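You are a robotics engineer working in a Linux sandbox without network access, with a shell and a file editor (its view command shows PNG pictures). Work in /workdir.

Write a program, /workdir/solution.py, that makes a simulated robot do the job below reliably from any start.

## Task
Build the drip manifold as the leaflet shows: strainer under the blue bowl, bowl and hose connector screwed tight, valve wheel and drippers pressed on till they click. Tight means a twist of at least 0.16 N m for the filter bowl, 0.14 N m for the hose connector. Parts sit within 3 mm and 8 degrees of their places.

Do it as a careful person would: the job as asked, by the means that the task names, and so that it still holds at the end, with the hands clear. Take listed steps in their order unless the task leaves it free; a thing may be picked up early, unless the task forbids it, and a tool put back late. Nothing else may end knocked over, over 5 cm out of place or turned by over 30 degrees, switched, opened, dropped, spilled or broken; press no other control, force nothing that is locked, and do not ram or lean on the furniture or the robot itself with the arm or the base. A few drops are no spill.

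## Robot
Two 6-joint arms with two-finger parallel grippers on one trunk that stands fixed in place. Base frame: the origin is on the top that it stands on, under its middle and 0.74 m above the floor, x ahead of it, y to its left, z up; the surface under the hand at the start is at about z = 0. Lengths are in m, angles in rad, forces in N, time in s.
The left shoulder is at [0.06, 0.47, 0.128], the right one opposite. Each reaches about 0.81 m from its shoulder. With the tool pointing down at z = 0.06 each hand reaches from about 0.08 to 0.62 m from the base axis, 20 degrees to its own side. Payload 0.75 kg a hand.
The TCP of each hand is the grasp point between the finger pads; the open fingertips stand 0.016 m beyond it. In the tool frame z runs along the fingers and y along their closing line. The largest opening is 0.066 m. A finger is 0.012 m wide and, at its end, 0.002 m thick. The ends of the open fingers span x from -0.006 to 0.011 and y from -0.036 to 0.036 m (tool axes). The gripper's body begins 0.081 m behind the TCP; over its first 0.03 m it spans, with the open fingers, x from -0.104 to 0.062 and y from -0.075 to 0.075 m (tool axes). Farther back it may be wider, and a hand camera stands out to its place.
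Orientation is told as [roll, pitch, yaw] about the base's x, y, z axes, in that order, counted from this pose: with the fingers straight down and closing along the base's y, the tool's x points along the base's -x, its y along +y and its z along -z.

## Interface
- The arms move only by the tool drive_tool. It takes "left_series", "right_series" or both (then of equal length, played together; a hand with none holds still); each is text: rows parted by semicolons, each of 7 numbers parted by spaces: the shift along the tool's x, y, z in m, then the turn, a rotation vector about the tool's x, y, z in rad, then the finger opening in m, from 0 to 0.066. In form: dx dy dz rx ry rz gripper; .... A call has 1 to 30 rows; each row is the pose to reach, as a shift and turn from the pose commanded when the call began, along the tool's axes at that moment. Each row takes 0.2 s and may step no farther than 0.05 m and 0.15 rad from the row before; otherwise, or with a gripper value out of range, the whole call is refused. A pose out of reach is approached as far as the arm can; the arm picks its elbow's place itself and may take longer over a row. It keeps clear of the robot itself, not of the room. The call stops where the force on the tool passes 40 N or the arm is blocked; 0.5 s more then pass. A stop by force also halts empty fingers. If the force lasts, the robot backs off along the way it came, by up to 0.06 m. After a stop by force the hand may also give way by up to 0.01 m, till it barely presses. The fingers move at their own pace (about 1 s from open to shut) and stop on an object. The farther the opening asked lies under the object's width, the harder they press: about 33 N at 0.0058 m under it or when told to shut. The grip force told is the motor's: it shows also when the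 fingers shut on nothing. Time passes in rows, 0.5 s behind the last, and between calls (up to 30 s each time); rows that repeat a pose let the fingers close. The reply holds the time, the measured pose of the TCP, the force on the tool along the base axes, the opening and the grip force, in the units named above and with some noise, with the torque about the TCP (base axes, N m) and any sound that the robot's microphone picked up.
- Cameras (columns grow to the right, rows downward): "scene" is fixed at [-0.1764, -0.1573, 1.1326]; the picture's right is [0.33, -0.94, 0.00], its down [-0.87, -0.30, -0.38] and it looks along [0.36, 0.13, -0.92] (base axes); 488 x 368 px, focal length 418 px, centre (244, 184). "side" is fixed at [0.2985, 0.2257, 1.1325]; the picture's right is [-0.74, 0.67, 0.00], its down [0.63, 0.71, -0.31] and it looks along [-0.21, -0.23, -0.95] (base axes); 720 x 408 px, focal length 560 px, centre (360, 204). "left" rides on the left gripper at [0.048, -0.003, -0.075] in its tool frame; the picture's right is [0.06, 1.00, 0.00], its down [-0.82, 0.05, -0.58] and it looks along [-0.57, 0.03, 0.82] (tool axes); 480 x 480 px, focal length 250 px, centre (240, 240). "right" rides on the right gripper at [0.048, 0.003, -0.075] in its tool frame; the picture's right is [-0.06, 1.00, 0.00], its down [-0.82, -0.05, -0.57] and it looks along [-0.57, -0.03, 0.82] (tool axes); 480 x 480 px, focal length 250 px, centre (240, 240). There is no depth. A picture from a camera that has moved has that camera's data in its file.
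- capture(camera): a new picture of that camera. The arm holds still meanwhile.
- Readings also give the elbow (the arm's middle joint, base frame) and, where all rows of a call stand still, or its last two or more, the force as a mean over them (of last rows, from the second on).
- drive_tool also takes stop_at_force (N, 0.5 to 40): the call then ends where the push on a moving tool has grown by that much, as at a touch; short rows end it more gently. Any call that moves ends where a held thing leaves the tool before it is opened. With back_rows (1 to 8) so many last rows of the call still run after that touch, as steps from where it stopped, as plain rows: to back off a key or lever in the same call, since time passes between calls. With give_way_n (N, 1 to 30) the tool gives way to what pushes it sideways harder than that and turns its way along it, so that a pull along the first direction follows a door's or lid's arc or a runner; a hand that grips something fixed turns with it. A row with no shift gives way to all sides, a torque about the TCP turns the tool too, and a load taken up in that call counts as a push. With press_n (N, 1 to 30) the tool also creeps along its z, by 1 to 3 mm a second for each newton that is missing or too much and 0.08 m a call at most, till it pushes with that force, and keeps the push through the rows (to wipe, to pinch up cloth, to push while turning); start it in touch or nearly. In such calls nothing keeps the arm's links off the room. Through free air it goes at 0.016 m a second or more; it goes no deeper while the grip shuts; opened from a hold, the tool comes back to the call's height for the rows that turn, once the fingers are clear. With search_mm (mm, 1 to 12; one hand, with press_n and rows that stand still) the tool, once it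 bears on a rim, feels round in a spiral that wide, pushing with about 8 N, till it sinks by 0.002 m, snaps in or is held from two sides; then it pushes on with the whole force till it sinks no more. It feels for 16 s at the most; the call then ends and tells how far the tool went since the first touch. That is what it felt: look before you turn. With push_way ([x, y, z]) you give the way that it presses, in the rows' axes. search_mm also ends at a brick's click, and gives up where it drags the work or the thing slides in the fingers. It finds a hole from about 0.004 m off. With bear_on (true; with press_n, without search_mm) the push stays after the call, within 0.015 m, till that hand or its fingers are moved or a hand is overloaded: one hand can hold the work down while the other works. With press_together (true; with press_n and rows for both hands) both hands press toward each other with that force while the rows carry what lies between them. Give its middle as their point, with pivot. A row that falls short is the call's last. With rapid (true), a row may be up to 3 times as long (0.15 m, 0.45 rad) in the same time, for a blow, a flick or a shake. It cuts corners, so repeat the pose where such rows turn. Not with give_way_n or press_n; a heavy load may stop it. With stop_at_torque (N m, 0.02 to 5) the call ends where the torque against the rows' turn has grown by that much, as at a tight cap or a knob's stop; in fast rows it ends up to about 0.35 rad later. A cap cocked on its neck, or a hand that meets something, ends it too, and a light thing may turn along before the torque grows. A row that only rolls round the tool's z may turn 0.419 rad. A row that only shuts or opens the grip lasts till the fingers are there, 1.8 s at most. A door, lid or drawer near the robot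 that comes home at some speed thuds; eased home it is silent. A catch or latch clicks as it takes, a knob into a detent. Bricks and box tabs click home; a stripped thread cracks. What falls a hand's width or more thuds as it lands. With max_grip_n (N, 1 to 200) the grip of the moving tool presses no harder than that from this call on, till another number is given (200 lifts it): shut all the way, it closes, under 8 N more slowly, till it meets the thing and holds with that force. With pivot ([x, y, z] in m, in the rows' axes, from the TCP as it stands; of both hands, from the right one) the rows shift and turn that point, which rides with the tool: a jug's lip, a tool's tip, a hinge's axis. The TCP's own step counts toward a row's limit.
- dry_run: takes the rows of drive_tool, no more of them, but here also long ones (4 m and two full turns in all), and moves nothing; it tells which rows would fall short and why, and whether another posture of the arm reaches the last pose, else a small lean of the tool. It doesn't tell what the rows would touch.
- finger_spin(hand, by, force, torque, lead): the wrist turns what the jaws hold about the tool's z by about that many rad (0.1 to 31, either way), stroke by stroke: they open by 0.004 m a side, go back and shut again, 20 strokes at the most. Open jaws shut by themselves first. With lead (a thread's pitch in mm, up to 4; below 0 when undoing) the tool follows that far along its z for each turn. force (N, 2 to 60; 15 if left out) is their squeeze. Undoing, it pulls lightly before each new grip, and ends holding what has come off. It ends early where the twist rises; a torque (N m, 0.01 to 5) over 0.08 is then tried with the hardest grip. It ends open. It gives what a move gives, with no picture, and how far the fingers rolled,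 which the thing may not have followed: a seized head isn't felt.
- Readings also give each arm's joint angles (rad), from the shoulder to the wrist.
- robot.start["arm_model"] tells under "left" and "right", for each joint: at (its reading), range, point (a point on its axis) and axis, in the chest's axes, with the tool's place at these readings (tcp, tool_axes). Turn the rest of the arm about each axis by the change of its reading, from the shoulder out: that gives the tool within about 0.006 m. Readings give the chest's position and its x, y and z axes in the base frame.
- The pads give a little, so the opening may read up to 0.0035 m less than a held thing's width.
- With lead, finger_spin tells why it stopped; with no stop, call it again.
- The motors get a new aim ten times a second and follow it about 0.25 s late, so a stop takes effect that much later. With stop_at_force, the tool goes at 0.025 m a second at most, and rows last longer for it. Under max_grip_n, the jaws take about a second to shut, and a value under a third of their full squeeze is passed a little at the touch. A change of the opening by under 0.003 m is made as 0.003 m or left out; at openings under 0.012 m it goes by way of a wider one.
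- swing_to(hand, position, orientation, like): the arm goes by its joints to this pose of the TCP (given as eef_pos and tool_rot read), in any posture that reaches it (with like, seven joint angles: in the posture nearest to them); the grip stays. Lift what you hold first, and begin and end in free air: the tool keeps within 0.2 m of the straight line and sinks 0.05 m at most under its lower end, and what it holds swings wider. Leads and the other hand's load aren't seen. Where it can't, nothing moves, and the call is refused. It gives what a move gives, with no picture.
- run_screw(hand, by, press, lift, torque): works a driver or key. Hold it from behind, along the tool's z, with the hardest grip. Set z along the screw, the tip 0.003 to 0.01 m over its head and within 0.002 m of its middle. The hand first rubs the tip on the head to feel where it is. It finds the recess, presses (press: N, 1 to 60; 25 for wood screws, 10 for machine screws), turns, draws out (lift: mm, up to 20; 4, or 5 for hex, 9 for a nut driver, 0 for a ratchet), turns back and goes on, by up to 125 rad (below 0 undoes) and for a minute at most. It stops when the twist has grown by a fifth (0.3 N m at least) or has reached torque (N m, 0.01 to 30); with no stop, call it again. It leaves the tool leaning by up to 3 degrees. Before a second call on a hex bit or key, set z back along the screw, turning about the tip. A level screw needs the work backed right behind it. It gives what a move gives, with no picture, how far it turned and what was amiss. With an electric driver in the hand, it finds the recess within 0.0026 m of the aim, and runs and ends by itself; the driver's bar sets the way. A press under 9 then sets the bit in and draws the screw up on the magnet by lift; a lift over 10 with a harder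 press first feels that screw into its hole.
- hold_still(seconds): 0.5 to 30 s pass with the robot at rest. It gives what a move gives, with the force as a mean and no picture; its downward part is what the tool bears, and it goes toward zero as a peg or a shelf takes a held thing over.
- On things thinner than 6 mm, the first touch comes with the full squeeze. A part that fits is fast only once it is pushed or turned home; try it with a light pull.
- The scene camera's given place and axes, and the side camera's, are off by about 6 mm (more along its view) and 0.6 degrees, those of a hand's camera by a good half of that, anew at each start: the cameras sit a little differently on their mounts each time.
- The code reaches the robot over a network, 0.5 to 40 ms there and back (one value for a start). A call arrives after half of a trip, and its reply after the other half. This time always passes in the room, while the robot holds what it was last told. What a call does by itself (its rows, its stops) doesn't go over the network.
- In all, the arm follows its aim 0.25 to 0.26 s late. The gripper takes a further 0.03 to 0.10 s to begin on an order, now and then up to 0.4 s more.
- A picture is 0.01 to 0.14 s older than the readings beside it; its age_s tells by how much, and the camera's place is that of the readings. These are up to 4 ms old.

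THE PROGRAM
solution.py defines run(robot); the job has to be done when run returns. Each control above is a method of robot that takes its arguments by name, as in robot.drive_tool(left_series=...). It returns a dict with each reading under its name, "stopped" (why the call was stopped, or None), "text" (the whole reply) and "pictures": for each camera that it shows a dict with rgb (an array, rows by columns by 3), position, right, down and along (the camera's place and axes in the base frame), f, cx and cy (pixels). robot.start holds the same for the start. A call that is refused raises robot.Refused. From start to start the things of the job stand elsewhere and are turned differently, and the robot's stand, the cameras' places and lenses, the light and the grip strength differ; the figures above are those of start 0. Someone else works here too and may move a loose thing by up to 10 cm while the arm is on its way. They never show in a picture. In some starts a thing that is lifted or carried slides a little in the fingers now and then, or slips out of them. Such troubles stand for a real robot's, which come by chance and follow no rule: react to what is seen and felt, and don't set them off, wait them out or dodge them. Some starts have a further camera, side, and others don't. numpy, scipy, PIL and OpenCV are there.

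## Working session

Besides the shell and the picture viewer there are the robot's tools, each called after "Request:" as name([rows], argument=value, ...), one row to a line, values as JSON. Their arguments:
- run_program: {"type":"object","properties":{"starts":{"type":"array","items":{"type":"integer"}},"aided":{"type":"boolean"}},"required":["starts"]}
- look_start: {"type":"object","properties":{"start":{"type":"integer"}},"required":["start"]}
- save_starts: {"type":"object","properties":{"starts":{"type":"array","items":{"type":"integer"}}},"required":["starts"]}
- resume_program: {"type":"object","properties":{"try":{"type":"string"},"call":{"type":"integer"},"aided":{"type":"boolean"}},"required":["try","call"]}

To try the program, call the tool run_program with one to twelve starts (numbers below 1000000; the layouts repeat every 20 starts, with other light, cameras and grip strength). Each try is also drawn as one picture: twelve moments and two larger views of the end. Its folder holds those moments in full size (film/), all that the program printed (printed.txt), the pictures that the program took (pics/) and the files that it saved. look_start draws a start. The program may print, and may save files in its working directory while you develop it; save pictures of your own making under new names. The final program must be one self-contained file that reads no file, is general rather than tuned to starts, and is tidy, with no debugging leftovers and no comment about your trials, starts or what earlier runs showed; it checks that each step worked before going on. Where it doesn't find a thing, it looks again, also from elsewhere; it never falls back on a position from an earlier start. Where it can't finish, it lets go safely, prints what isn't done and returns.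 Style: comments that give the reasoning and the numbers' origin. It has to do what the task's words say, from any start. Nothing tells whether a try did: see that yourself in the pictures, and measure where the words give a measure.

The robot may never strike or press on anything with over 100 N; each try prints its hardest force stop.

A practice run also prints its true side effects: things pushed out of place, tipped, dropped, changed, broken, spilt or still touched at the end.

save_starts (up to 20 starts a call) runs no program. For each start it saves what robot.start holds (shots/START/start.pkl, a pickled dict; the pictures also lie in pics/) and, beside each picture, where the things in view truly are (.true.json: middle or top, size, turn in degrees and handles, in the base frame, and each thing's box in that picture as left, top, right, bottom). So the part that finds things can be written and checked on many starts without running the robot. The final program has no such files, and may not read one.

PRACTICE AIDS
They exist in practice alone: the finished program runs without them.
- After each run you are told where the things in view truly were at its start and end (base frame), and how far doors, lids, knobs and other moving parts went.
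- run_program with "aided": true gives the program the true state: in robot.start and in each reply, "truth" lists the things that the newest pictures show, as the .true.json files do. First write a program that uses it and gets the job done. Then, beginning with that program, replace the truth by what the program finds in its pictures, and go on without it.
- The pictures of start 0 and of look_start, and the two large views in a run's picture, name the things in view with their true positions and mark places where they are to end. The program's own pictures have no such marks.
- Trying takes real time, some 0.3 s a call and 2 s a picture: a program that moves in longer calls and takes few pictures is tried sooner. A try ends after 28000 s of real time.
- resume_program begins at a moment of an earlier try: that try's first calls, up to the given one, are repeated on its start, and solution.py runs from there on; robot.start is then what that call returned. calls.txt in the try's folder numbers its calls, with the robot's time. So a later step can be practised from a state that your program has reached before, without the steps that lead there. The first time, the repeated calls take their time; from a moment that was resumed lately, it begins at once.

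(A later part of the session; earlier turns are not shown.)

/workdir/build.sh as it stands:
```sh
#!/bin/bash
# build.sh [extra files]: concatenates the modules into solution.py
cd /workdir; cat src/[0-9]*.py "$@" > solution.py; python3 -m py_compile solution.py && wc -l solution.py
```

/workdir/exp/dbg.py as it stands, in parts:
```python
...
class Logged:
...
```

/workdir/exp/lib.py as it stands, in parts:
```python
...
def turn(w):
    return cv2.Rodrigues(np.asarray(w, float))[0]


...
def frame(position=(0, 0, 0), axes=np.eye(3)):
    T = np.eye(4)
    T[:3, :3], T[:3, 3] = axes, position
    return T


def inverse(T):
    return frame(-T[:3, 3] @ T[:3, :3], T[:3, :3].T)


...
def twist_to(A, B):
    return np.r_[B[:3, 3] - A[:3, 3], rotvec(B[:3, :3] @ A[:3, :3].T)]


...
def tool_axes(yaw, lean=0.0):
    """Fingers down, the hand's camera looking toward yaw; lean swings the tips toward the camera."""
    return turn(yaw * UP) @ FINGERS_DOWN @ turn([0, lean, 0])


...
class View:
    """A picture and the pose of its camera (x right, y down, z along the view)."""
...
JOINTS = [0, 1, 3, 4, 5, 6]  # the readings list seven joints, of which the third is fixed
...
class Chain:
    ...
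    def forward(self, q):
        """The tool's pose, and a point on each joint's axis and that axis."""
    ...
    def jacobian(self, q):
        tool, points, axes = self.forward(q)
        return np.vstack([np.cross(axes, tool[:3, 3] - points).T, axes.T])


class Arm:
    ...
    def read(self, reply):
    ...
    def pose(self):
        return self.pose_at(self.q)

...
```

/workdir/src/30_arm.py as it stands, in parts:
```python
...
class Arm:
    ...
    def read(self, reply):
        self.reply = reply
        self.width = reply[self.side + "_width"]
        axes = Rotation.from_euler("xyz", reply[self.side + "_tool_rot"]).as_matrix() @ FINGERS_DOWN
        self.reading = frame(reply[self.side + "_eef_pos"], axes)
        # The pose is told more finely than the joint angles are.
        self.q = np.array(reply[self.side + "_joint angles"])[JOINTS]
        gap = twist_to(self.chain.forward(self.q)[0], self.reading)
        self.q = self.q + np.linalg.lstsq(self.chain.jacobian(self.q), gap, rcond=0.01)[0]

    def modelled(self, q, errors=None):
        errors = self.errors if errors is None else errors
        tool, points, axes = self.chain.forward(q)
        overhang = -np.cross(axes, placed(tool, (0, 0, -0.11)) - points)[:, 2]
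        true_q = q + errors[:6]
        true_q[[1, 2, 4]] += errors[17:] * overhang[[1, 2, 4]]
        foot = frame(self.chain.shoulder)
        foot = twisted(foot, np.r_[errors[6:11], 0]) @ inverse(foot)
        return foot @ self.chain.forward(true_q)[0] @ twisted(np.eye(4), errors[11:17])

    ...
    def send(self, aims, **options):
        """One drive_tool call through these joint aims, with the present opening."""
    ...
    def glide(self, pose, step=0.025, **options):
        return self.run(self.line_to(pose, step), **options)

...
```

Request:
run_program(starts=[0], aided=true)

```text
start 0: the program ran to its end; ended at 206 s after 53 calls; force stops 0; side effects: none; picture: runs/006_start0/film.png
truly, at the start (base frame, m): drip manifold middle [0.16, -0.173, 0.04], turned -98.0 degrees; strainer middle [0.146, 0.213, 0.037], turned 86.0 degrees; filter bowl middle [0.151, 0.287, 0.041], turned 86.0 degrees; hose connector middle [0.14, 0.138, 0.03], turned 86.0 degrees; valve wheel middle [0.056, 0.104, 0.018], turned 86.0 degrees; red dripper middle [0.071, 0.308, 0.022], turned 86.0 degrees; green dripper middle [0.063, 0.209, 0.022], turned 86.0 degrees; green dripper middle [0.06, 0.159, 0.022], turned 86.0 degrees; red dripper middle [0.067, 0.259, 0.022], turned 86.0 degrees; manifold leaflet middle [0.469, -0.148, 0.133], turned -95.0 degrees; scrap tray middle [0.23, -0.717, 0.013], turned -89.0 degrees
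truly, at the end (base frame, m): drip manifold middle [0.165, -0.178, 0.04], turned -99.0 degrees; strainer middle [0.146, 0.213, 0.037], turned 86.0 degrees; filter bowl middle [0.151, 0.287, 0.041], turned 86.0 degrees; hose connector middle [0.189, -0.024, 0.092], turned -8.0 degrees; valve wheel middle [0.056, 0.104, 0.018], turned 86.0 degrees; red dripper middle [0.071, 0.308, 0.022], turned 86.0 degrees; green dripper middle [0.063, 0.209, 0.022], turned 86.0 degrees; green dripper middle [0.06, 0.159, 0.022], turned 86.0 degrees; red dripper middle [0.067, 0.259, 0.022], turned 86.0 degrees; fittings board middle [0.103, 0.201, 0.005], turned -94.0 degrees; manifold leaflet middle [0.469, -0.148, 0.133], turned -95.0 degrees; scrap tray middle [0.23, -0.717, 0.013], turned -89.0 degrees
18, -3.316]
h=-0.008 t=45.4 p [181.23 -20.02  95.38] z [-0.05  0.38] F [-0.3, 3.6, 8.9] M [0.19, 0.04, -0.01] w 0.033 32.3 None
   foot [-0.09  1.14  7.07] left joints allow a turn about the tool's z of: [2.618, -3.316]
look down True 370 0.69 bias [0.03 0.04 0.02] held (70, np.float64(0.9210526315789473)) foot [ 2.33 -0.1  21.68] axis [-0.18 -0.28] foot at [181.52 -17.72  73.79]
[([0.182, -0.019, 0.095], 0, 83.0, [0.074, 0.116])]
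spin t=52.2 p [179.49 -18.99  87.08] z [-0.27  0.82] F [-0.1, 0.8, 0.8] M [0.06, 0.04, 0.01] w 0.0517 0.0 None
clock: 52.2
left_eef_pos: [0.1765, -0.0226, 0.0856]
left_tool_rot: [0.009, -0.021, 3.063]
left_wrist_force: [-0.1, 0.8, 0.8]
left_mean force: [-0.13, 1.23, 2.47]
left_moment: [0.06, 0.04, 0.01]
left_width: 0.0517
left_gripper_force: 0.0
left_joint angles: [1.33, 0.571, 0.0, 1.211, 0.023, 1.358, -1.895]
left_elbow: [0.1111, 0.2642, 0.348]
right_eef_pos: [0.3955, -0.4702, 0.2034]
right_tool_rot: [-0.003, 0.011, 0.004]
right_wrist_force: [0.9, 0.3, 1.9]
right_mean force: [0.66, -0.05, 0.99]
right_moment: [0.02, 0.1, 0.02]
right_width: 0.066
right_gripper_force: 0.2
right_joint angles: [0.002, -0.068, 0.0, 1.733, -0.003, 1.489, -0.002]
right_elbow: [0.099, -0.4699, 0.4311]
chest position: [-0.0, -0.0001, 0.128]
chest axes: [[1.0, 0.0, 0.0], [0.0, 1.0, 0.0], [0.0, 0.0, 1.0]]
fingers rolled: 1.501
strokes: 2
look spun True 110 0.58 bias [-0.34 -0.02 -0.05] 
[([0.182, -0.019, 0.094], 0, 1.0, [0.073, 0.115])]
spin t=82.6 p [178.96 -17.58  85.81] z [-0.32  1.56] F [0.2, 0.6, 0.2] M [-0.18, -0.01, 0.09] w 0.0332 12.6 the arm has no room for the strokes
fingers rolled: 1.274 | strokes: 4 | stopped: the arm has no room for the strokes [ 1.33  0.58  1.21  0.01  1.36 -2.6 ]
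look spun True 215 0.8 bias [ 0.1   0.01 -0.21] 
[([0.182, -0.019, 0.094], 0, -72.0, [0.073, 0.115])]
spin t=155.8 p [178.4  -19.43  55.54] z [-0.25  2.34] F [-1.0, 6.0, -1.4] M [-0.13, 0.03, 0.0] w 0.066 0.1 None
fingers rolled: 4.992 | strokes: 5 [ 1.34  0.62  1.24  0.01  1.31 -2.94]
look spun True 206 0.8 bias [ 0.22 -0.17  0.  ] 
[([0.181, -0.019, 0.093], 0, 17.0, [0.072, 0.114])]
spin t=205.5 p [188.79 -22.69  65.35] z [1.12 1.97] F [0.0, -1.1, 0.7] M [0.03, 0.07, -0.01] w 0.0656 0.1 the twist at the wrist rose to the torque asked for
fingers rolled: 0.314 | strokes: 2 | stopped: the twist at the wrist rose to the torque asked for [ 1.32  0.62  1.2  -0.01  1.34 -0.27]
look spun False 98 0.21 bias [0. 0. 0.] 
[([0.189, -0.024, 0.092], 0, -8.0, [0.071, 0.113])]
```

```bash
cd /workdir; cut -c1-330 runs/006_start0/printed.txt | head -60; cat runs/006_start0/calls.txt | tail -12 | cut -c1-200; ls runs/006_start0
```

```text
look s1 True 569 0.85 bias [ 0.01  0.   -0.03] 
look s2 True 590 0.82 bias [-0.04  0.1   0.02] 
settle hover [np.float64(3.43), np.float64(2.72), np.float64(1.56)] fr [ 3.21 22.1  16.64  9.42  6.75  3.9 ]
look hover True 431 0.83 bias [-0.03 -0.06  0.1 ] part (69, np.float64(0.7582417582417582)) [139.71 138.86   9.01]
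settle low [np.float64(2.66), np.float64(0.91)] fr [ 5.43 22.1  16.65  9.21  7.28  9.46]
look low True 240 0.81 bias [ 0.05 -0.11  0.  ] part (83, np.float64(0.8383838383838383)) [139.59 138.79   9.05]
settle grip [np.float64(0.6), np.float64(2.08), np.float64(0.5), np.float64(0.97), np.float64(0.94), np.float64(2.31)] fr [ 4.95 25.02 14.6   7.29  3.6   5.05]
look grip True 151 0.8 bias [ 0.02 -0.05  0.06] part (102, np.float64(0.8292682926829268)) [139.6  138.86   9.11]
before t=21.3 p [140.08 137.26  31.53] z [ 0.14 -0.48] F [-0.8, 2.8, 1.5] M [0.04, 0.04, -0.01] w 0.066 0.0 None
gripped t=22.6 p [140.09 137.25  31.54] z [ 0.27 -0.43] F [-1.8, 3.1, 3.0] M [0.14, 0.09, 0.01] w 0.033 32.8 None
left joints allow a turn about the tool's z of: [2.618, -3.316]
foot [ 1.74 -0.71 22.41] axis [-0.41  0.3 ]
look gripped True 90 0.75 bias [-0.03 -0.04  0.01] held (68, np.float64(0.8)) foot [ 1.94 -0.47 22.07] axis [-0.39  0.36] foot at [139.82 139.14   9.41]
[([0.141, 0.138, 0.03], 0, 86.0, [0.009, 0.051])]
lift t=24.0 p [140.18 139.09  59.93] z [0.26 0.14] F [0.0, 1.0, -4.2] M [-0.12, -0.01, 0.02] w 0.033 33.2 None
look lift True 162 0.77 bias [-0.06 -0.04 -0.03] held (82, np.float64(1.0)) foot [ 2.06 -0.22 21.92] axis [-0.35  0.01] foot at [140.19 141.25  37.97]
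[([0.141, 0.139, 0.058], 1, 86.0, [0.037, 0.079])]
settle over [np.float64(1.46)] fr [ 4.95 25.36 14.6   7.29  3.6   5.05]
look over20 True 410 0.74 bias [-0.07 -0.05  0.03] held (73, np.float64(0.8795180722891566)) foot [ 2.37 -0.18 21.58] axis [-0.85  0.02] foot at [181.87 -17.25 100.16]
[([0.182, -0.019, 0.121], 0, 82.0, [0.1, 0.142])]
settle over8 [np.float64(2.3), np.float64(6.87), np.float64(0.83), np.float64(0.51), np.float64(3.47), np.float64(0.79)] fr [ 6.01 28.25  9.48  6.28  4.29  8.98]
look over8 True 391 0.72 bias [ 0.    0.04 -0.04] held (81, np.float64(0.9642857142857143)) foot [ 2.46 -0.12 21.33] axis [-0.42 -0.14] foot at [181.78 -18.54  85.87]
settle over3 [np.float64(2.86), np.float64(2.55), np.float64(1.7), np.float64(1.08), np.float64(4.29), np.float64(3.23)] fr [ 5.05 41.37 10.5   4.07  4.59  9.52]
look over3 True 395 0.73 bias [-0.07  0.05 -0.05] held (78, np.float64(0.9512195121951219)) foot [ 2.44 -0.09 21.33] axis [-0.33 -0.19] foot at [181.12 -19.79  84.46]
[([0.181, -0.021, 0.105], 0, 82.0, [0.084, 0.126])]
h=0.0 t=41.6 p [181.13 -21.2   98.66] z [-0.09  0.1 ] F [-1.0, 0.6, 3.6] M [0.03, -0.02, 0.0] w 0.033 33.3 None
   foot [-0.2  -0.14 10.34] left joints allow a turn about the tool's z of: [2.618, -3.316]
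h=-0.002 t=42.5 p [181.53 -20.8   98.45] z [ 0.   -0.04] F [1.9, -8.1, 4.8] M [0.19, 0.1, 0.0] w 0.033 33.1 None
   foot [ 0.23  0.2  10.13] left joints allow a turn about the tool's z of: [2.618, -3.316]
h=-0.004 t=43.5 p [181.43 -20.7   98.15] z [-0.05  0.04] F [0.9, -0.7, 8.7] M [0.24, 0.14, -0.03] w 0.033 33.5 None
   foot [0.12 0.33 9.83] left joints allow a turn about the tool's z of: [2.618, -3.316]
h=-0.006 t=44.4 p [181.13 -20.02  95.38] z [-0.05  0.38] F [-0.7, 5.0, 7.7] M [-0.09, -0.14, 0.02] w 0.033 33.1 None
   foot [-0.18  1.14  7.07] left joints allow a turn about the tool's z of: [2.618, -3.316]
h=-0.008 t=45.4 p [181.23 -20.02  95.38] z [-0.05  0.38] F [-0.3, 3.6, 8.9] M [0.19, 0.04, -0.01] w 0.033 32.3 None
   foot [-0.09  1.14  7.07] left joints allow a turn about the tool's z of: [2.618, -3.316]
look down True 370 0.69 bias [0.03 0.04 0.02] held (70, np.float64(0.9210526315789473)) foot [ 2.33 -0.1  21.68] axis [-0.18 -0.28] foot at [181.52 -17.72  73.79]
[([0.182, -0.019, 0.095], 0, 83.0, [0.074, 0.116])]
spin t=52.2 p [179.49 -18.99  87.08] z [-0.27  0.82] F [-0.1, 0.8, 0.8] M [0.06, 0.04, 0.01] w 0.0517 0.0 None
clock: 52.2
left_eef_pos: [0.1765, -0.0226, 0.0856]
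left_tool_rot: [0.009, -0.021, 3.063]
left_wrist_force: [-0.1, 0.8, 0.8]
left_mean force: [-0.13, 1.23, 2.47]
left_moment: [0.06, 0.04, 0.01]
left_width: 0.0517
left_gripper_force: 0.0
left_joint angles: [1.33, 0.571, 0.0, 1.211, 0.023, 1.358, -1.895]
left_elbow: [0.1111, 0.2642, 0.348]
right_eef_pos: [0.3955, -0.4702, 0.2034]
right_tool_rot: [-0.003, 0.011, 0.004]
right_wrist_force: [0.9, 0.3, 1.9]
right_mean force: [0.66, -0.05, 0.99]
right_moment: [0.02, 0.1, 0.02]
right_width: 0.066
right_gripper_force: 0.2
right_joint angles: [0.002, -0.068, 0.0, 1.733, -0.003, 1.489, -0.002]
right_elbow: [0.099, -0.4699, 0.4311]
chest position: [-0.0, -0.0001, 0.128]
chest axes: [[1.0, 0.0, 0.0], [0.0, 1.0, 0.0], [0.0, 0.0, 1.0]]
fingers rolled: 1.501
42 43.5 s drive_tool
43 44.4 s drive_tool
44 45.4 s drive_tool
45 45.4 s capture
46 52.2 s finger_spin
47 52.2 s capture
48 82.6 s finger_spin
49 82.6 s capture
50 155.8 s finger_spin
51 155.8 s capture
52 205.5 s finger_spin
53 205.5 s capture
calls.txt
d001_s1.jpg
d002_s2.jpg
d003_hover.jpg
d004_low.jpg
d005_grip.jpg
d006_gripped.jpg
d007_lift.jpg
d008_over20.jpg
d009_over8.jpg
d010_over3.jpg
d011_down.jpg
d012_spun.jpg
d013_spun.jpg
d014_spun.jpg
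d015_spun.jpg
film
film.png
log.pkl
pics
printed.txt
solution.py
```

View /workdir/runs/006_start0/film.png

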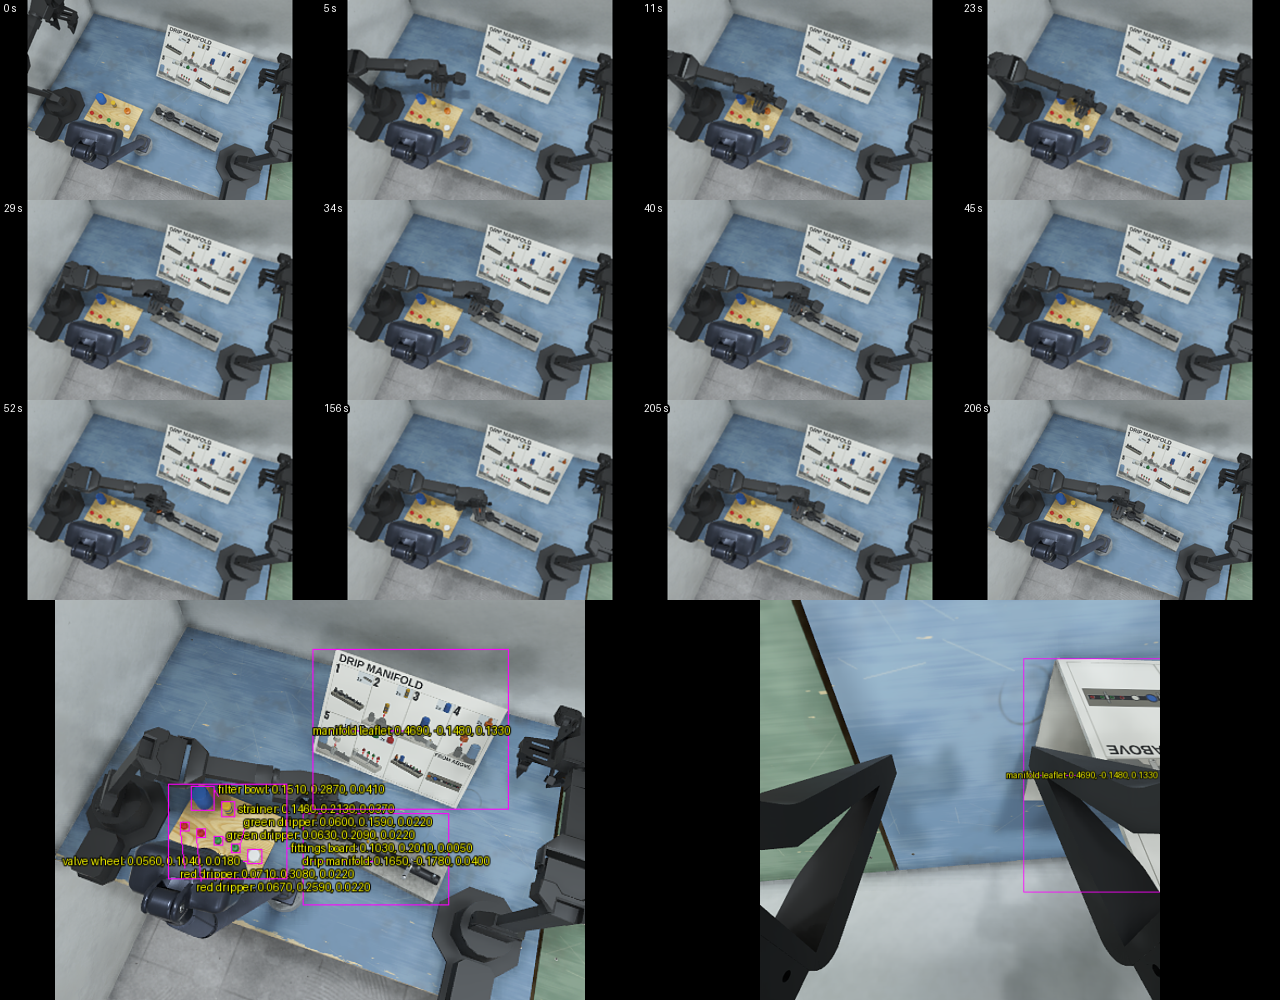

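```bash
cd /workdir; cat > exp/jl.py <<'E'
import sys; sys.path.insert(0,'/workdir/exp')
from lib import *
np.set_printoptions(suppress=True,linewidth=220,precision=1,floatmode='fixed',sign=' ')
L=pickle.load(open(f'/workdir/runs/{sys.argv[1]}/log.pkl','rb')); side=sys.argv[2]
class R: pass
r=R(); r.start=L[0][2]; a=Arm(r,side); cmd=a.chain.forward(a.aim)[0]; aim=a.aim.copy()
def ik(T,q):
    for _ in range(10): q=q+np.linalg.solve(a.chain.jacobian(q),twist_to(a.chain.forward(q)[0],T))
    return q
for i,(n,k,o) in enumerate(L):
    if n=='drive_tool' and side+'_series' in k:
        rows=np.array([[float(v) for v in x.split()] for x in k[side+'_series'].split(';')])
        q0=a.q.copy(); a0=aim.copy()
        for row in rows: T=cmd@frame(row[:3],turn(row[3:6])); aim=ik(T,aim)
        cmd=T; a.read(o)
        print(f'{i:3d} {len(rows):2d} daim',(aim-a0)*1000,'dq',(a.q-q0)*1000,'e',(aim-a.q)*1000, 'dp',(cmd[:3,3]-a.reading[:3,3])*1000)
    elif n=='capture' and k['camera']==side:
        v=View(o['pictures'][side]); 
        if 'm0' not in globals(): m0=inverse(Arm(r,side).reading)@View(r.start['pictures'][side]).pose
        print('      capture drift',twist_to(a.reading,v.pose@inverse(m0))*1000)
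E
python3 exp/jl.py 006_start0 left
```

```text
  1 21 daim [1146.5  227.4  252.8   -0.8 -493.7 -158.1] dq [1142.1  223.7  255.5    4.9 -485.4 -155.8] e [ 4.4 -7.8 -9.2 -5.7 -8.3 -2.2] dp [ 0.7 -3.1  5.4]
      capture drift [ 0.2 -0.0  0.1 -1.1 -1.1 -0.9]
  3  8 daim [  96.8  429.9 -441.3   30.4    1.1 -118.4] dq [  97.5  428.9 -435.3   27.1  -10.8 -118.6] e [  3.7  -6.8 -15.3  -2.4   3.6  -2.0] dp [-0.6 -2.7  7.8]
      capture drift [ 0.1  0.0  0.2  0.9 -1.1 -1.2]
  5 10 daim [ -10.6 -348.4  704.9  -14.2 -376.3 -153.4] dq [  -8.2 -320.8  683.7   -9.0 -368.0 -157.1] e [  1.4 -34.4   5.9  -7.6  -4.7   1.7] dp [  0.9   0.2  10.3]
  6  2 daim [10.7 -8.6  5.0 13.4 14.1 10.3] dq [  9.8 -11.6   6.6   4.6  10.5  12.8] e [  2.3 -31.3   4.4   1.2  -1.2  -0.8] dp [-1.0  0.1  9.5]
  7  2 daim [ -9.0  22.9 -17.8   0.2 -14.1 -17.3] dq [ -6.5   0.6  -2.4   6.8  -8.5 -18.8] e [ -0.2  -9.1 -11.1  -5.5  -6.8   0.7] dp [ 2.3 -4.9  6.2]
      capture drift [ 0.3 -0.1  0.4 -1.3 -0.6 -0.3]
  9  4 daim [   5.2   59.5   77.8  -18.8 -115.5   17.0] dq [  -1.4   55.9   61.5  -10.3 -117.8    1.3] e [  6.3  -5.4   5.3 -14.0  -4.4  16.4] dp [-0.0  0.7  0.5]
 10  2 daim [  4.7   3.2   1.7   8.7   8.5  11.4] dq [ 8.2  1.2  2.7 -1.4  0.8 24.9] e [ 2.9 -3.4  4.3 -4.0  3.3  2.9] dp [-0.8  1.9  0.0]
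      capture drift [ 0.5 -0.1  0.3 -0.3 -0.2 -0.4]
 12  3 daim [  -9.4   57.5   39.7    3.6 -103.4  -23.2] dq [ -2.3  61.0  36.9   0.1 -93.9 -12.8] e [-4.3 -6.9  7.1 -0.5 -6.2 -7.5] dp [ 1.3  1.2  0.7]
 13  2 daim [ -1.6 -23.6   2.8   6.0  -2.8  -2.4] dq [ -5.5  -0.8   5.9   8.4  -4.9 -12.0] e [ -0.3 -29.8   4.0  -2.9  -4.0   2.1] dp [ 1.1 -1.9  9.2]
 14  2 daim [  9.4  -2.8 -18.0 -13.5   9.7  18.8] dq [ 4.5 -0.2 -5.4 -6.3  7.0  6.7] e [  4.5 -32.4  -8.6 -10.0  -1.4  14.2] dp [ 1.5 -6.4 13.3]
 15  2 daim [-5.4 -7.0 15.6  9.8 -9.9  3.0] dq [ -0.9  -4.1   3.6   3.6 -11.4   8.7] e [  0.0 -35.2   3.3  -3.8   0.1   8.5] dp [ 1.0 -1.8 11.3]
 16  2 daim [ -0.1  23.7 -13.1  -8.2   9.6 -15.7] dq [ -0.3  -1.7  -0.2  -1.0   8.2 -11.5] e [  0.2  -9.9  -9.6 -10.9   1.5   4.3] dp [ 2.6 -3.8  5.7]
 17  2 daim [ 4.8  3.2 -3.6 -0.6 -5.0 12.8] dq [ 0.7  1.2 -3.7 -1.0 -5.3 10.3] e [  4.3  -7.9  -9.5 -10.5   1.8   6.8] dp [ 1.0 -3.9  5.0]
      capture drift [ 0.1  0.2  0.4  0.0 -1.9 -2.0]
 19  1 daim [-0.0  0.0 -0.0  0.0  0.0 -0.0] dq [ 1.3  0.2 -0.3 -2.9  0.4  3.2] e [ 3.0 -8.0 -9.2 -7.6  1.4  3.6] dp [ 1.0 -3.9  5.0]
      capture drift [ 0.1  0.2  0.3 -0.6 -0.7 -1.9]
 21  3 daim [  0.6 -81.1 -41.3   0.5 103.6  -2.2] dq [  0.0 -55.7 -38.8  -2.5 103.6   2.1] e [  3.6 -33.4 -11.7  -4.6   1.4  -0.6] dp [ 0.9 -5.9 14.6]
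      capture drift [ 0.1 -0.2 -0.0 -0.7 -1.8 -1.4]
 23  5 daim [   0.1  -91.0 -108.6    7.1  199.5   -1.3] dq [   2.7  -92.9 -103.4    0.4  193.8   -4.5] e [  1.1 -31.5 -17.0   2.1   7.0   2.5] dp [ 0.1 -3.9 15.7]
 24 11 daim [ -16.3  566.9 -805.0    5.4  260.3  -80.6] dq [ -13.7  538.7 -800.6    9.4  259.5  -71.5] e [ -1.5  -3.3 -21.4  -1.8   7.8  -6.6] dp [ 1.9 -3.0  8.1]
      capture drift [ 0.1 -0.2  0.4 -1.4 -1.2 -0.7]
 26  2 daim [  7.3  13.5  36.3 -11.4 -35.4  -8.2] dq [  0.6  22.9   4.3  -7.3 -17.0 -12.8] e [  5.2 -12.7  10.6  -6.0 -10.7  -2.0] dp [-1.5 -0.1  3.3]
 27  2 daim [  2.5 -31.9  18.3   7.6 -15.0   9.1] dq [  2.7   0.6  24.9   2.1 -22.5  -2.2] e [  5.1 -45.2   4.1  -0.5  -3.2   9.3] dp [-2.3 -1.0 21.8]
 28  2 daim [  0.1  -9.5 -27.6   0.3  17.4   6.7] dq [ 0.2 -7.4 -8.2  0.6 11.4  7.3] e [  5.0 -47.4 -15.2  -0.8   2.8   8.6] dp [-1.5 -3.9 28.8]
 29  2 daim [ -0.0  -2.2  20.4   0.0 -11.4  -7.9] dq [ 0.2 -2.5  3.3  0.1 -6.2  0.1] e [  4.8 -47.1   1.9  -0.9  -2.4   0.6] dp [-2.1 -1.0 23.4]
 30  2 daim [ -5.5  -0.0 -18.9   0.1   8.4  -0.8] dq [ -1.9  -0.2 -12.4   2.7  11.6  -2.1] e [  1.2 -47.0  -4.5  -3.4  -5.6   1.9] dp [ 0.7 -2.3 25.4]
 31  2 daim [  6.5  26.8  21.5  -7.9 -13.5   8.9] dq [  0.6  -1.3  16.1  -1.0 -17.4   0.4] e [  7.1 -18.8   0.8 -10.4  -1.7  10.4] dp [-1.4 -0.8  9.3]
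      capture drift [ 0.2  0.1  0.2  0.0 -0.5 -0.3]
 33  2 daim [ 1.1  5.4  5.7 -1.8 -6.9  2.7] dq [ 3.7 -0.3  5.9 -8.4 -9.2  4.1] e [  4.5 -13.2   0.6  -3.7   0.5   9.1] dp [-1.5 -0.4  6.5]
 34  2 daim [ -8.0  10.9   0.3  12.4   5.9 -11.0] dq [-2.8  7.9  2.6 10.6  5.8 -1.9] e [ -0.6 -10.2  -1.7  -1.9   0.6  -0.1] dp [ 0.8 -0.4  5.7]
 35  2 daim [  0.2 -30.3 -11.3  -7.7  -6.8  -1.0] dq [ 0.3  0.4 -1.8 -4.5 -6.0 -0.9] e [ -0.8 -41.0 -11.2  -5.2  -0.2  -0.2] dp [ 2.2 -3.0 24.3]
 36  2 daim [ 0.0 -8.6 -1.1  3.7  5.7  0.0] dq [ 0.5  0.3 -2.9  0.6  6.1  0.5] e [ -1.2 -49.9  -9.4  -2.1  -0.7  -0.6] dp [ 1.8 -2.7 28.3]
 37  2 daim [-0.5 -9.5 10.4 -0.0 -7.0 -0.6] dq [ -1.5 -10.6   0.4   0.7  -1.4  -1.5] e [ -0.3 -48.8   0.6  -2.8  -6.3   0.3] dp [ 1.1 -1.4 24.7]
 38  2 daim [ 5.8 41.7  3.0 -3.7 -2.2  9.0] dq [ 1.4  0.1  4.1  1.1 -9.1 -1.0] e [ 4.1 -7.1 -0.5 -7.6  0.6 10.2] dp [-0.6 -0.3  3.7]
      capture drift [-0.2 -0.0  0.0  0.6 -1.7 -0.1]
 40  2 daim [-5.3 16.7  3.9 -1.7 -1.7  1.8] dq [-0.7 12.6  2.6 -0.6 -1.4  5.2] e [-0.5 -3.0  0.8 -8.7  0.3  6.8] dp [ 1.9  0.6  1.3]
 41  2 daim [  0.2 -31.6   5.1   0.2  -5.8  -8.5] dq [-0.5 -3.0  5.9 -1.1 -5.5  1.6] e [  0.2 -31.6  -0.0  -7.4   0.0  -3.3] dp [ 1.5 -0.4 16.0]
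 42  2 daim [ 3.8 34.3  4.4  0.1 -6.5 -0.1] dq [-0.1  0.9 -0.5  0.6  1.1 -6.2] e [ 4.1  1.9  4.9 -7.9 -7.5  2.9] dp [-0.5 -0.3 -2.4]
 43  2 daim [ 0.7  3.4  2.8 -0.8 -4.7  7.6] dq [ 0.8  3.6  3.2 -1.5 -0.9  1.0] e [  4.0   1.7   4.4  -7.2 -11.2   9.5] dp [-0.4 -1.2 -2.2]
 44  2 daim [-0.0  1.3  4.3  4.0 -5.8  0.0] dq [-0.2 -0.0  0.0 -0.1 -0.1  5.8] e [  4.2   2.9   8.7  -3.1 -16.9   3.7] dp [-1.2 -1.3 -4.0]
      capture drift [ 0.2 -0.0  0.2 -1.3 -1.5 -0.9]
      capture drift [   -2.1     1.0    -8.3   -24.8   -16.5 -1497.3]
      capture drift [   -1.5     2.5    -9.2   -29.1   -16.8 -2198.8]
      capture drift [   -2.3     0.5   -39.3   -30.2    -0.5 -2548.4]
      capture drift [  7.6  -2.6 -29.5  28.6 -21.6 126.2]
```

```bash
cd /workdir; cat > exp/jn.py <<'E'
import sys; sys.path.insert(0,'/workdir/exp')
from lib import *
np.set_printoptions(suppress=True,linewidth=220,precision=2)
L=pickle.load(open(f'/workdir/runs/006_start0/log.pkl','rb'))
class R: pass
r=R(); r.start=L[0][2]
for side in ('left','right'):
    a=Arm(r,side); G=[];Q=[];P=[]
    for n,k,o in L:
        if side+'_eef_pos' in o:
            a.read(o); q=np.array(o[side+'_joint angles'])[JOINTS]; G.append(twist_to(a.chain.forward(q)[0],a.reading)); Q.append(q); P.append(o[side+'_eef_pos'])
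    G=np.array(G)*1000; print(side,G.mean(0),G.std(0))
    if side=='right': print(np.std(Q,0)*1000,np.std(P,0)*1000)
print({k:v for k,v in L[2][2]['pictures']['left'].items() if k!='rgb'})
E
python3 exp/jn.py; sed -i 's/cmd=T; a.read(o)/cmd=T; a.read(o); a.q=np.array(o[side+"_joint angles"])[JOINTS]/; s/^            print(.      capture.*//' exp/jl.py; python3 exp/jl.py 006_start0 left | grep -v capture
```

```text
left [ 0.01  0.04 -0.06  0.14  0.08 -0.37] [0.33 0.28 0.33 1.15 0.84 0.9 ]
right [ 0.21 -0.17 -0.03  0.01 -0.56  0.44] [0.02 0.05 0.05 0.   0.   0.3 ]
[0.   0.   0.   0.16 0.   0.  ] [0.02 0.05 0.05]
{'position': array([0.15, 0.19, 0.27]), 'right': array([ 0.95,  0.33, -0.  ]), 'down': array([ 0.27, -0.77,  0.57]), 'along': array([ 0.18, -0.54, -0.82]), 'f': 249.6, 'cx': 240.0, 'cy': 240.0, 'age_s': 0.024}
  1 21 daim [1146.5  227.4  252.8   -0.8 -493.7 -158.1] dq [1141.2  224.4  256.2    5.2 -487.4 -155.7] e [ 5.3 -8.4 -9.9 -6.0 -6.3 -2.3] dp [ 0.7 -3.1  5.4]
  3  8 daim [  96.8  429.9 -441.3   30.4    1.1 -118.4] dq [  98.0  429.0 -437.0   26.0   -7.0 -119.0] e [  4.1  -7.5 -14.3  -1.6   1.7  -1.7] dp [-0.6 -2.7  7.8]
  5 10 daim [ -10.6 -348.4  704.9  -14.2 -376.3 -153.4] dq [  -7.0 -321.0  684.0   -9.0 -370.0 -155.0] e [  0.5 -35.0   6.7  -6.8  -4.6  -0.1] dp [  0.9   0.2  10.3]
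  6  2 daim [10.7 -8.6  5.0 13.4 14.1 10.3] dq [  9.0 -12.0   7.0   7.0  10.0  11.0] e [  2.2 -31.5   4.7  -0.4  -0.5  -0.8] dp [-1.0  0.1  9.5]
  7  2 daim [ -9.0  22.9 -17.8   0.2 -14.1 -17.3] dq [ -7.0   0.0  -3.0   5.0  -8.0 -20.0] e [  0.2  -8.7 -10.1  -5.2  -6.6   1.9] dp [ 2.3 -4.9  6.2]
  9  4 daim [   5.2   59.5   77.8  -18.8 -115.5   17.0] dq [   0.0   56.0   63.0  -10.0 -117.0    4.0] e [  5.4  -5.1   4.7 -14.0  -5.1  14.9] dp [-0.0  0.7  0.5]
 10  2 daim [  4.7   3.2   1.7   8.7   8.5  11.4] dq [  7.0   1.0   2.0   0.0   1.0  23.0] e [ 3.1 -2.9  4.4 -5.4  2.4  3.3] dp [-0.8  1.9  0.0]
 12  3 daim [  -9.4   57.5   39.7    3.6 -103.4  -23.2] dq [ -2.0  61.0  38.0  -2.0 -96.0 -13.0] e [-4.3 -6.4  6.1  0.2 -5.1 -6.9] dp [ 1.3  1.2  0.7]
 13  2 daim [ -1.6 -23.6   2.8   6.0  -2.8  -2.4] dq [ -5.0   0.0   3.0   7.0  -3.0 -10.0] e [ -0.9 -30.0   5.9  -0.8  -4.8   0.7] dp [ 1.1 -1.9  9.2]
 14  2 daim [  9.4  -2.8 -18.0 -13.5   9.7  18.8] dq [ 5.0  0.0 -5.0 -5.0  7.0  7.0] e [  3.4 -32.8  -7.1  -9.3  -2.1  12.5] dp [ 1.5 -6.4 13.3]
 15  2 daim [-5.4 -7.0 15.6  9.8 -9.9  3.0] dq [  0.0  -5.0   5.0   2.0 -12.0  10.0] e [ -2.0 -34.8   3.5  -1.4  -0.1   5.5] dp [ 1.0 -1.8 11.3]
 16  2 daim [ -0.1  23.7 -13.1  -8.2   9.6 -15.7] dq [ -2.0  -2.0   0.0   1.0   8.0 -14.0] e [ -0.0  -9.1  -9.6 -10.6   1.5   3.7] dp [ 2.6 -3.8  5.7]
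 17  2 daim [ 4.8  3.2 -3.6 -0.6 -5.0 12.8] dq [ 0.0  0.0 -3.0 -1.0 -5.0  9.0] e [  4.7  -5.9 -10.2 -10.3   1.5   7.6] dp [ 1.0 -3.9  5.0]
 19  1 daim [-0.0  0.0 -0.0  0.0  0.0 -0.0] dq [ 2.0  2.0  0.0 -2.0  0.0  2.0] e [  2.7  -7.9 -10.2  -8.3   1.5   5.6] dp [ 1.0 -3.9  5.0]
 21  3 daim [  0.6 -81.1 -41.3   0.5 103.6  -2.2] dq [  0.0 -56.0 -40.0  -4.0 103.0   5.0] e [  3.3 -33.0 -11.5  -3.8   2.1  -1.6] dp [ 0.9 -5.9 14.6]
 23  5 daim [   0.1  -91.0 -108.6    7.1  199.5   -1.3] dq [   2.0  -92.0 -103.0    2.0  196.0   -5.0] e [  1.5 -32.0 -17.2   1.3   5.6   2.1] dp [ 0.1 -3.9 15.7]
 24 11 daim [ -16.3  566.9 -805.0    5.4  260.3  -80.6] dq [ -12.0  537.0 -801.0    9.0  258.0  -72.0] e [ -2.9  -2.1 -21.2  -2.3   7.9  -6.5] dp [ 1.9 -3.0  8.1]
 26  2 daim [  7.3  13.5  36.3 -11.4 -35.4  -8.2] dq [  0.0  25.0   3.0  -7.0 -16.0 -12.0] e [  4.5 -13.6  12.1  -6.7 -11.6  -2.7] dp [-1.5 -0.1  3.3]
 27  2 daim [  2.5 -31.9  18.3   7.6 -15.0   9.1] dq [  1.0   0.0  26.0   2.0 -24.0  -2.0] e [  6.0 -45.5   4.4  -1.1  -2.5   8.4] dp [-2.3 -1.0 21.8]
 28  2 daim [  0.1  -9.5 -27.6   0.3  17.4   6.7] dq [ 2.0 -7.0 -7.0  0.0 10.0  7.0] e [  4.1 -48.1 -16.1  -0.8   4.9   8.1] dp [-1.5 -3.9 28.8]
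 29  2 daim [ -0.0  -2.2  20.4   0.0 -11.4  -7.9] dq [ 0.0 -4.0  4.0  1.0 -5.0  0.0] e [  4.1 -46.3   0.3  -1.8  -1.6   0.2] dp [-2.1 -1.0 23.4]
 30  2 daim [ -5.5  -0.0 -18.9   0.1   8.4  -0.8] dq [ -3.0   0.0 -14.0   0.0  10.0  -1.0] e [  1.6 -46.3  -4.6  -1.7  -3.1   0.4] dp [ 0.7 -2.3 25.4]
 31  2 daim [  6.5  26.8  21.5  -7.9 -13.5   8.9] dq [  1.0   0.0  14.0   0.0 -13.0   0.0] e [  7.0 -19.5   2.9  -9.6  -3.7   9.2] dp [-1.4 -0.8  9.3]
 33  2 daim [ 1.1  5.4  5.7 -1.8 -6.9  2.7] dq [ 4.0  0.0  5.0 -8.0 -9.0  3.0] e [  4.1 -14.2   3.6  -3.4  -1.6   9.0] dp [-1.5 -0.4  6.5]
 34  2 daim [ -8.0  10.9   0.3  12.4   5.9 -11.0] dq [-4.0  7.0  4.0 10.0  5.0 -2.0] e [  0.1 -10.3  -0.2  -1.1  -0.6  -0.1] dp [ 0.8 -0.4  5.7]
 35  2 daim [  0.2 -30.3 -11.3  -7.7  -6.8  -1.0] dq [ 2.0  0.0  0.0 -3.0 -9.0  0.0] e [ -1.7 -40.6 -11.4  -5.8   1.5  -1.1] dp [ 2.2 -3.0 24.3]
 36  2 daim [ 0.0 -8.6 -1.1  3.7  5.7  0.0] dq [ 0.0  0.0 -4.0  0.0  7.0  0.0] e [ -1.6 -49.2  -8.6  -2.1   0.2  -1.0] dp [ 1.8 -2.7 28.3]
 37  2 daim [-0.5 -9.5 10.4 -0.0 -7.0 -0.6] dq [ -2.0 -10.0   0.0   1.0   0.0  -1.0] e [ -0.1 -48.7   1.9  -3.1  -6.8  -0.6] dp [ 1.1 -1.4 24.7]
 38  2 daim [ 5.8 41.7  3.0 -3.7 -2.2  9.0] dq [ 2.0  0.0  5.0  0.0 -8.0  0.0] e [ 3.7 -7.0 -0.2 -6.8 -1.0  8.4] dp [-0.6 -0.3  3.7]
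 40  2 daim [-5.3 16.7  3.9 -1.7 -1.7  1.8] dq [-2.0 12.0  4.0  0.0 -4.0  3.0] e [ 0.4 -2.3 -0.3 -8.5  1.3  7.2] dp [ 1.9  0.6  1.3]
 41  2 daim [  0.2 -31.6   5.1   0.2  -5.8  -8.5] dq [ 0.0 -2.0  5.0 -1.0 -3.0  2.0] e [  0.6 -31.9  -0.2  -7.3  -1.5  -3.3] dp [ 1.5 -0.4 16.0]
 42  2 daim [ 3.8 34.3  4.4  0.1 -6.5 -0.1] dq [ 0.0  0.0  0.0  1.0  0.0 -5.0] e [ 4.3  2.4  4.2 -8.1 -7.9  1.6] dp [-0.5 -0.3 -2.4]
 43  2 daim [ 0.7  3.4  2.8 -0.8 -4.7  7.6] dq [ 0.0  4.0  4.0 -1.0 -2.0  0.0] e [  5.0   1.9   2.9  -7.9 -10.6   9.3] dp [-0.4 -1.2 -2.2]
 44  2 daim [-0.0  1.3  4.3  4.0 -5.8  0.0] dq [ 0.0  0.0  0.0  0.0  0.0  7.0] e [  5.0   3.1   7.2  -3.9 -16.4   2.3] dp [-1.2 -1.3 -4.0]
```

```bash
cd /workdir; cat > exp/jn2.py <<'E'
import sys; sys.path.insert(0,'/workdir/exp')
from lib import *
np.set_printoptions(suppress=True,linewidth=220,precision=5)
L=pickle.load(open(f'/workdir/runs/006_start0/log.pkl','rb'))
for i in (16,17,18,19,20,42,43,44,45):
    n,k,o=L[i]
    if n=='capture': p=o['pictures']['left']; print(i,p['position'],p['right'],p['along'],p['age_s'])
    else: print(i,o['left_eef_pos'],o['left_tool_rot'],o['left_joint angles'],o['left_elbow'])
print([ (o['right_eef_pos'],o['right_tool_rot'],o['right_joint angles']) for n,k,o in L[:8] if 'right_eef_pos' in o])
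L=pickle.load(open(f'/workdir/runs/005_start0/log.pkl','rb'))
for n,k,o in L[:28]:
    if n=='capture': p=o['pictures'][k['camera']]; print('   ',p['position'],p['right'],p['along'],p['age_s'])
    else: print(o['right_eef_pos'],o['right_tool_rot'],o['right_joint angles'],o['left_eef_pos'],o['left_tool_rot'],o['left_joint angles'])
E
python3 exp/jn2.py
```

```text
16 [0.1369, 0.1368, 0.0295] [-0.012, -0.024, -1.656] [1.333, 0.148, 0.0, 2.094, 0.024, 0.881, -0.339] [0.0839, 0.369, 0.4159]
17 [0.1374, 0.1345, 0.03] [-0.009, -0.031, -1.647] [1.333, 0.148, 0.0, 2.091, 0.023, 0.876, -0.33] [0.0839, 0.369, 0.4159]
18 [0.1389 0.1849 0.1029] [ 0.9998 -0.0174 -0.0101] [-0.0185 -0.5992 -0.8004] 0.048
19 [0.1374, 0.1345, 0.03] [-0.007, -0.03, -1.647] [1.335, 0.15, 0.0, 2.091, 0.021, 0.876, -0.328] [0.0839, 0.369, 0.4159]
20 [0.1388 0.1849 0.1029] [ 0.9998 -0.0173 -0.0092] [-0.0178 -0.599  -0.8005] 0.031
42 [0.1785, -0.0245, 0.0968] [-0.015, -0.025, -1.73] [1.326, 0.56, 0.0, 1.192, 0.024, 1.374, -0.408] [0.111, 0.2659, 0.3511]
43 [0.1782, -0.0238, 0.094] [-0.016, -0.019, -1.73] [1.326, 0.564, 0.0, 1.196, 0.023, 1.372, -0.408] [0.1111, 0.266, 0.3499]
44 [0.1783, -0.0238, 0.094] [-0.016, -0.019, -1.724] [1.326, 0.564, 0.0, 1.196, 0.023, 1.372, -0.401] [0.111, 0.2647, 0.3501]
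45 [0.1841 0.0253 0.1673] [ 0.9955 -0.0933 -0.0167] [-0.0685 -0.5866 -0.807 ] 0.049
[([0.3954, -0.4701, 0.2035], [-0.002, 0.011, 0.002], [0.002, -0.068, 0.0, 1.733, -0.002, 1.489, -0.002]), ([0.3955, -0.4703, 0.2035], [-0.003, 0.011, 0.004], [0.002, -0.068, 0.0, 1.733, -0.003, 1.489, -0.002]), ([0.3955, -0.4703, 0.2035], [-0.003, 0.011, 0.004], [0.002, -0.068, 0.0, 1.733, -0.003, 1.489, -0.002]), ([0.3955, -0.4702, 0.2035], [-0.003, 0.011, 0.004], [0.002, -0.068, 0.0, 1.733, -0.003, 1.489, -0.002]), ([0.3955, -0.4702, 0.2035], [-0.003, 0.011, 0.004], [0.002, -0.068, 0.0, 1.733, -0.003, 1.489, -0.002]), ([0.3955, -0.4702, 0.2035], [-0.003, 0.011, 0.004], [0.002, -0.068, 0.0, 1.733, -0.003, 1.489, -0.002])]
[0.3954, -0.4701, 0.2035] [-0.002, 0.011, 0.002] [0.002, -0.068, 0.0, 1.733, -0.002, 1.489, -0.002] [0.3094, 0.4465, 0.3424] [0.004, 0.01, -0.001] [0.096, -0.283, 0.0, 1.482, -0.002, 1.955, 0.094]
[0.3036, -0.4216, 0.1207] [0.0, 0.485, 0.0] [0.143, 0.033, 0.0, 1.981, 0.066, 1.609, 0.129] [0.3093, 0.4462, 0.3424] [0.002, 0.01, -0.001] [0.096, -0.283, 0.0, 1.482, 0.0, 1.955, 0.094]
[0.3019, -0.4209, 0.1197] [0.0, 0.49, 0.0] [0.145, 0.033, 0.0, 1.986, 0.068, 1.611, 0.129] [0.3093, 0.4462, 0.3424] [0.002, 0.01, -0.001] [0.096, -0.283, 0.0, 1.482, 0.0, 1.955, 0.094]
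    [ 0.2958 -0.4169  0.2087] [ 0.0519  0.9982 -0.0289] [ 0.1197 -0.0351 -0.9922] 0.042
[0.3016, -0.4203, 0.1195] [-0.002, 0.492, 0.0] [0.148, 0.033, 0.0, 1.986, 0.068, 1.611, 0.133] [0.3093, 0.4462, 0.3424] [0.002, 0.01, -0.001] [0.096, -0.283, 0.0, 1.482, 0.0, 1.955, 0.094]
    [ 0.2954 -0.4164  0.2085] [ 0.0511  0.9982 -0.0303] [ 0.1188 -0.0363 -0.9922] 0.03
[0.3013, -0.4201, 0.1189] [-0.003, 0.497, 0.0] [0.148, 0.037, 0.0, 1.986, 0.068, 1.611, 0.133] [0.3093, 0.4462, 0.3424] [0.002, 0.01, -0.001] [0.096, -0.283, 0.0, 1.482, 0.0, 1.955, 0.094]
    [ 0.2956 -0.4162  0.2077] [ 0.0509  0.9982 -0.0313] [ 0.1143 -0.0369 -0.9927] 0.028
[0.3013, -0.4201, 0.1189] [-0.003, 0.497, 0.0] [0.148, 0.037, 0.0, 1.986, 0.068, 1.611, 0.133] [0.3093, 0.4462, 0.3424] [0.002, 0.01, -0.001] [0.096, -0.283, 0.0, 1.482, 0.0, 1.955, 0.094]
    [ 0.2956 -0.4162  0.2077] [ 0.0509  0.9982 -0.0313] [ 0.1143 -0.0369 -0.9927] 0.015
[0.3013, -0.4201, 0.1189] [-0.003, 0.497, 0.0] [0.148, 0.037, 0.0, 1.986, 0.068, 1.611, 0.133] [0.3093, 0.4462, 0.3424] [0.002, 0.01, -0.001] [0.096, -0.283, 0.0, 1.482, 0.0, 1.955, 0.094]
    [ 0.2956 -0.4162  0.2077] [ 0.0509  0.9982 -0.0313] [ 0.1143 -0.0369 -0.9927] 0.036
[0.3013, -0.4201, 0.1189] [-0.003, 0.497, 0.0] [0.148, 0.037, 0.0, 1.986, 0.068, 1.611, 0.133] [0.3093, 0.4462, 0.3424] [0.002, 0.01, -0.001] [0.096, -0.283, 0.0, 1.482, 0.0, 1.955, 0.094]
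    [ 0.2956 -0.4162  0.2077] [ 0.0509  0.9982 -0.0313] [ 0.1142 -0.0369 -0.9927] 0.037
[0.3013, -0.4201, 0.1189] [-0.003, 0.497, 0.0] [0.148, 0.037, 0.0, 1.986, 0.068, 1.611, 0.133] [0.3312, 0.3816, 0.1414] [-0.002, 0.494, 0.0] [0.236, 0.117, 0.0, 1.799, 0.113, 1.707, 0.223]
[0.3013, -0.4201, 0.1189] [-0.003, 0.497, 0.0] [0.148, 0.037, 0.0, 1.986, 0.068, 1.611, 0.133] [0.3306, 0.3813, 0.1395] [0.0, 0.499, -0.002] [0.239, 0.12, 0.0, 1.803, 0.113, 1.705, 0.223]
    [0.3241 0.378  0.2277] [-0.0507  0.9983  0.0286] [ 0.1127  0.0342 -0.993 ] 0.019
[0.3013, -0.4201, 0.1189] [-0.003, 0.497, 0.0] [0.148, 0.037, 0.0, 1.986, 0.068, 1.611, 0.133] [0.3305, 0.381, 0.1392] [0.0, 0.499, -0.002] [0.239, 0.122, 0.0, 1.803, 0.113, 1.705, 0.223]
    [0.3241 0.3777 0.2273] [-0.05    0.9983  0.0292] [ 0.1115  0.0347 -0.9931] 0.04
[0.3013, -0.4201, 0.1189] [-0.003, 0.497, 0.0] [0.148, 0.037, 0.0, 1.986, 0.068, 1.611, 0.133] [0.3304, 0.3803, 0.1393] [0.002, 0.499, -0.002] [0.241, 0.122, 0.0, 1.803, 0.113, 1.705, 0.225]
    [0.324  0.3773 0.2274] [-0.0501  0.9983  0.0292] [ 0.1116  0.0346 -0.9931] 0.028
[0.3013, -0.4201, 0.1189] [-0.003, 0.497, 0.0] [0.148, 0.037, 0.0, 1.986, 0.068, 1.611, 0.133] [0.3304, 0.3803, 0.1393] [0.002, 0.499, -0.002] [0.241, 0.122, 0.0, 1.803, 0.113, 1.705, 0.225]
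    [0.324  0.3773 0.2274] [-0.0501  0.9983  0.0292] [ 0.1116  0.0346 -0.9931] 0.049
[0.3013, -0.4201, 0.1189] [-0.003, 0.497, 0.0] [0.148, 0.037, 0.0, 1.986, 0.068, 1.611, 0.133] [0.3304, 0.3803, 0.1393] [0.002, 0.499, -0.002] [0.241, 0.122, 0.0, 1.803, 0.113, 1.705, 0.225]
    [0.324  0.3773 0.2274] [-0.0501  0.9983  0.0292] [ 0.1116  0.0346 -0.9931] 0.047
[0.3013, -0.4201, 0.1189] [-0.003, 0.497, 0.0] [0.148, 0.037, 0.0, 1.986, 0.068, 1.611, 0.133] [0.3304, 0.3803, 0.1393] [0.002, 0.499, -0.002] [0.241, 0.122, 0.0, 1.803, 0.113, 1.705, 0.225]
    [0.324  0.3773 0.2274] [-0.0501  0.9983  0.0293] [ 0.1116  0.0347 -0.9931] 0.048
[0.3013, -0.4201, 0.1189] [-0.003, 0.497, 0.0] [0.148, 0.037, 0.0, 1.986, 0.068, 1.611, 0.133] [0.1995, 0.2525, 0.1517] [-0.003, 0.529, -0.991] [0.997, 0.056, 0.0, 1.854, 0.007, 1.759, 0.005]
```

```bash
cd /workdir; python3 - <<'E'
s=open('src/30_arm.py').read()
old=s[s.index('        # The pose is told more finely'):s.index('    def modelled')]
new='''        # Angles are told in steps of 0.1 degree but the position to 0.1 mm, so all are combined.
        q = np.array(reply[self.side + "_joint angles"])[JOINTS]
        weight = np.array([8, 8, 8, 1, 1, 1])
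        slope = np.vstack([weight[:, None] * self.chain.jacobian(q), np.eye(6)])
        gap = np.r_[weight * twist_to(self.chain.forward(q)[0], self.reading), np.zeros(6)]
        self.q = q + np.linalg.lstsq(slope, gap, rcond=None)[0]

'''
open('src/30_arm.py','w').write(s.replace(old,new))
E
cat > exp/e5.py <<'E'
def run(robot):
    r=Logged(robot); out=[]
    try: body(r,out)
    finally: pickle.dump(out,open('out.pkl','wb'))
def body(r,out):
    a=Arm(r,'right')
    for P in ((0.17,-0.25,0.16),(0.18,-0.06,0.15)):
        a.glide(frame(P,tool_axes(1.3)),0.03)
        base=a.q+a.SAG; W=np.array([.008,.03,.018,.012,.012,.012])
        def go(aims,tag):
            a.send(aims); out.append((tag,a.aim.copy(),a.q.copy()))
        go([base]*3,'rest'); go([base]*3,'rest')
        us=np.r_[np.linspace(0,1.2,13),np.linspace(1.2,-1.2,25)[1:],np.linspace(-1.2,1.2,25)[1:]]
        for u in us: go([base+u*W],'ramp')
        for k in range(3):
            for u0,u1 in ((1.2,-1.2),(-1.2,1.2)):
                n=(2,6,15)[k]; go([base+u*W for u in np.linspace(u0,u1,n+1)[1:]]+[base+u1*W],f'sweep{n}')
        rng=np.random.default_rng(1)
        for amp,n,rep in ((1.2,8,1),(1.2,16,1),(1.0,8,2)):
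            for k in range(4):
                go([base+rng.choice([-1.2,1.2],6)*W]*3,'off')
                go([base+W*amp*(1-i/n)*(-1)**i for i in range(n) for _ in range(rep)]+[base],f'dither{amp}_{n}_{rep}')
E
./build.sh exp/dbg.py exp/e5.py
```

```text
825 solution.py
```

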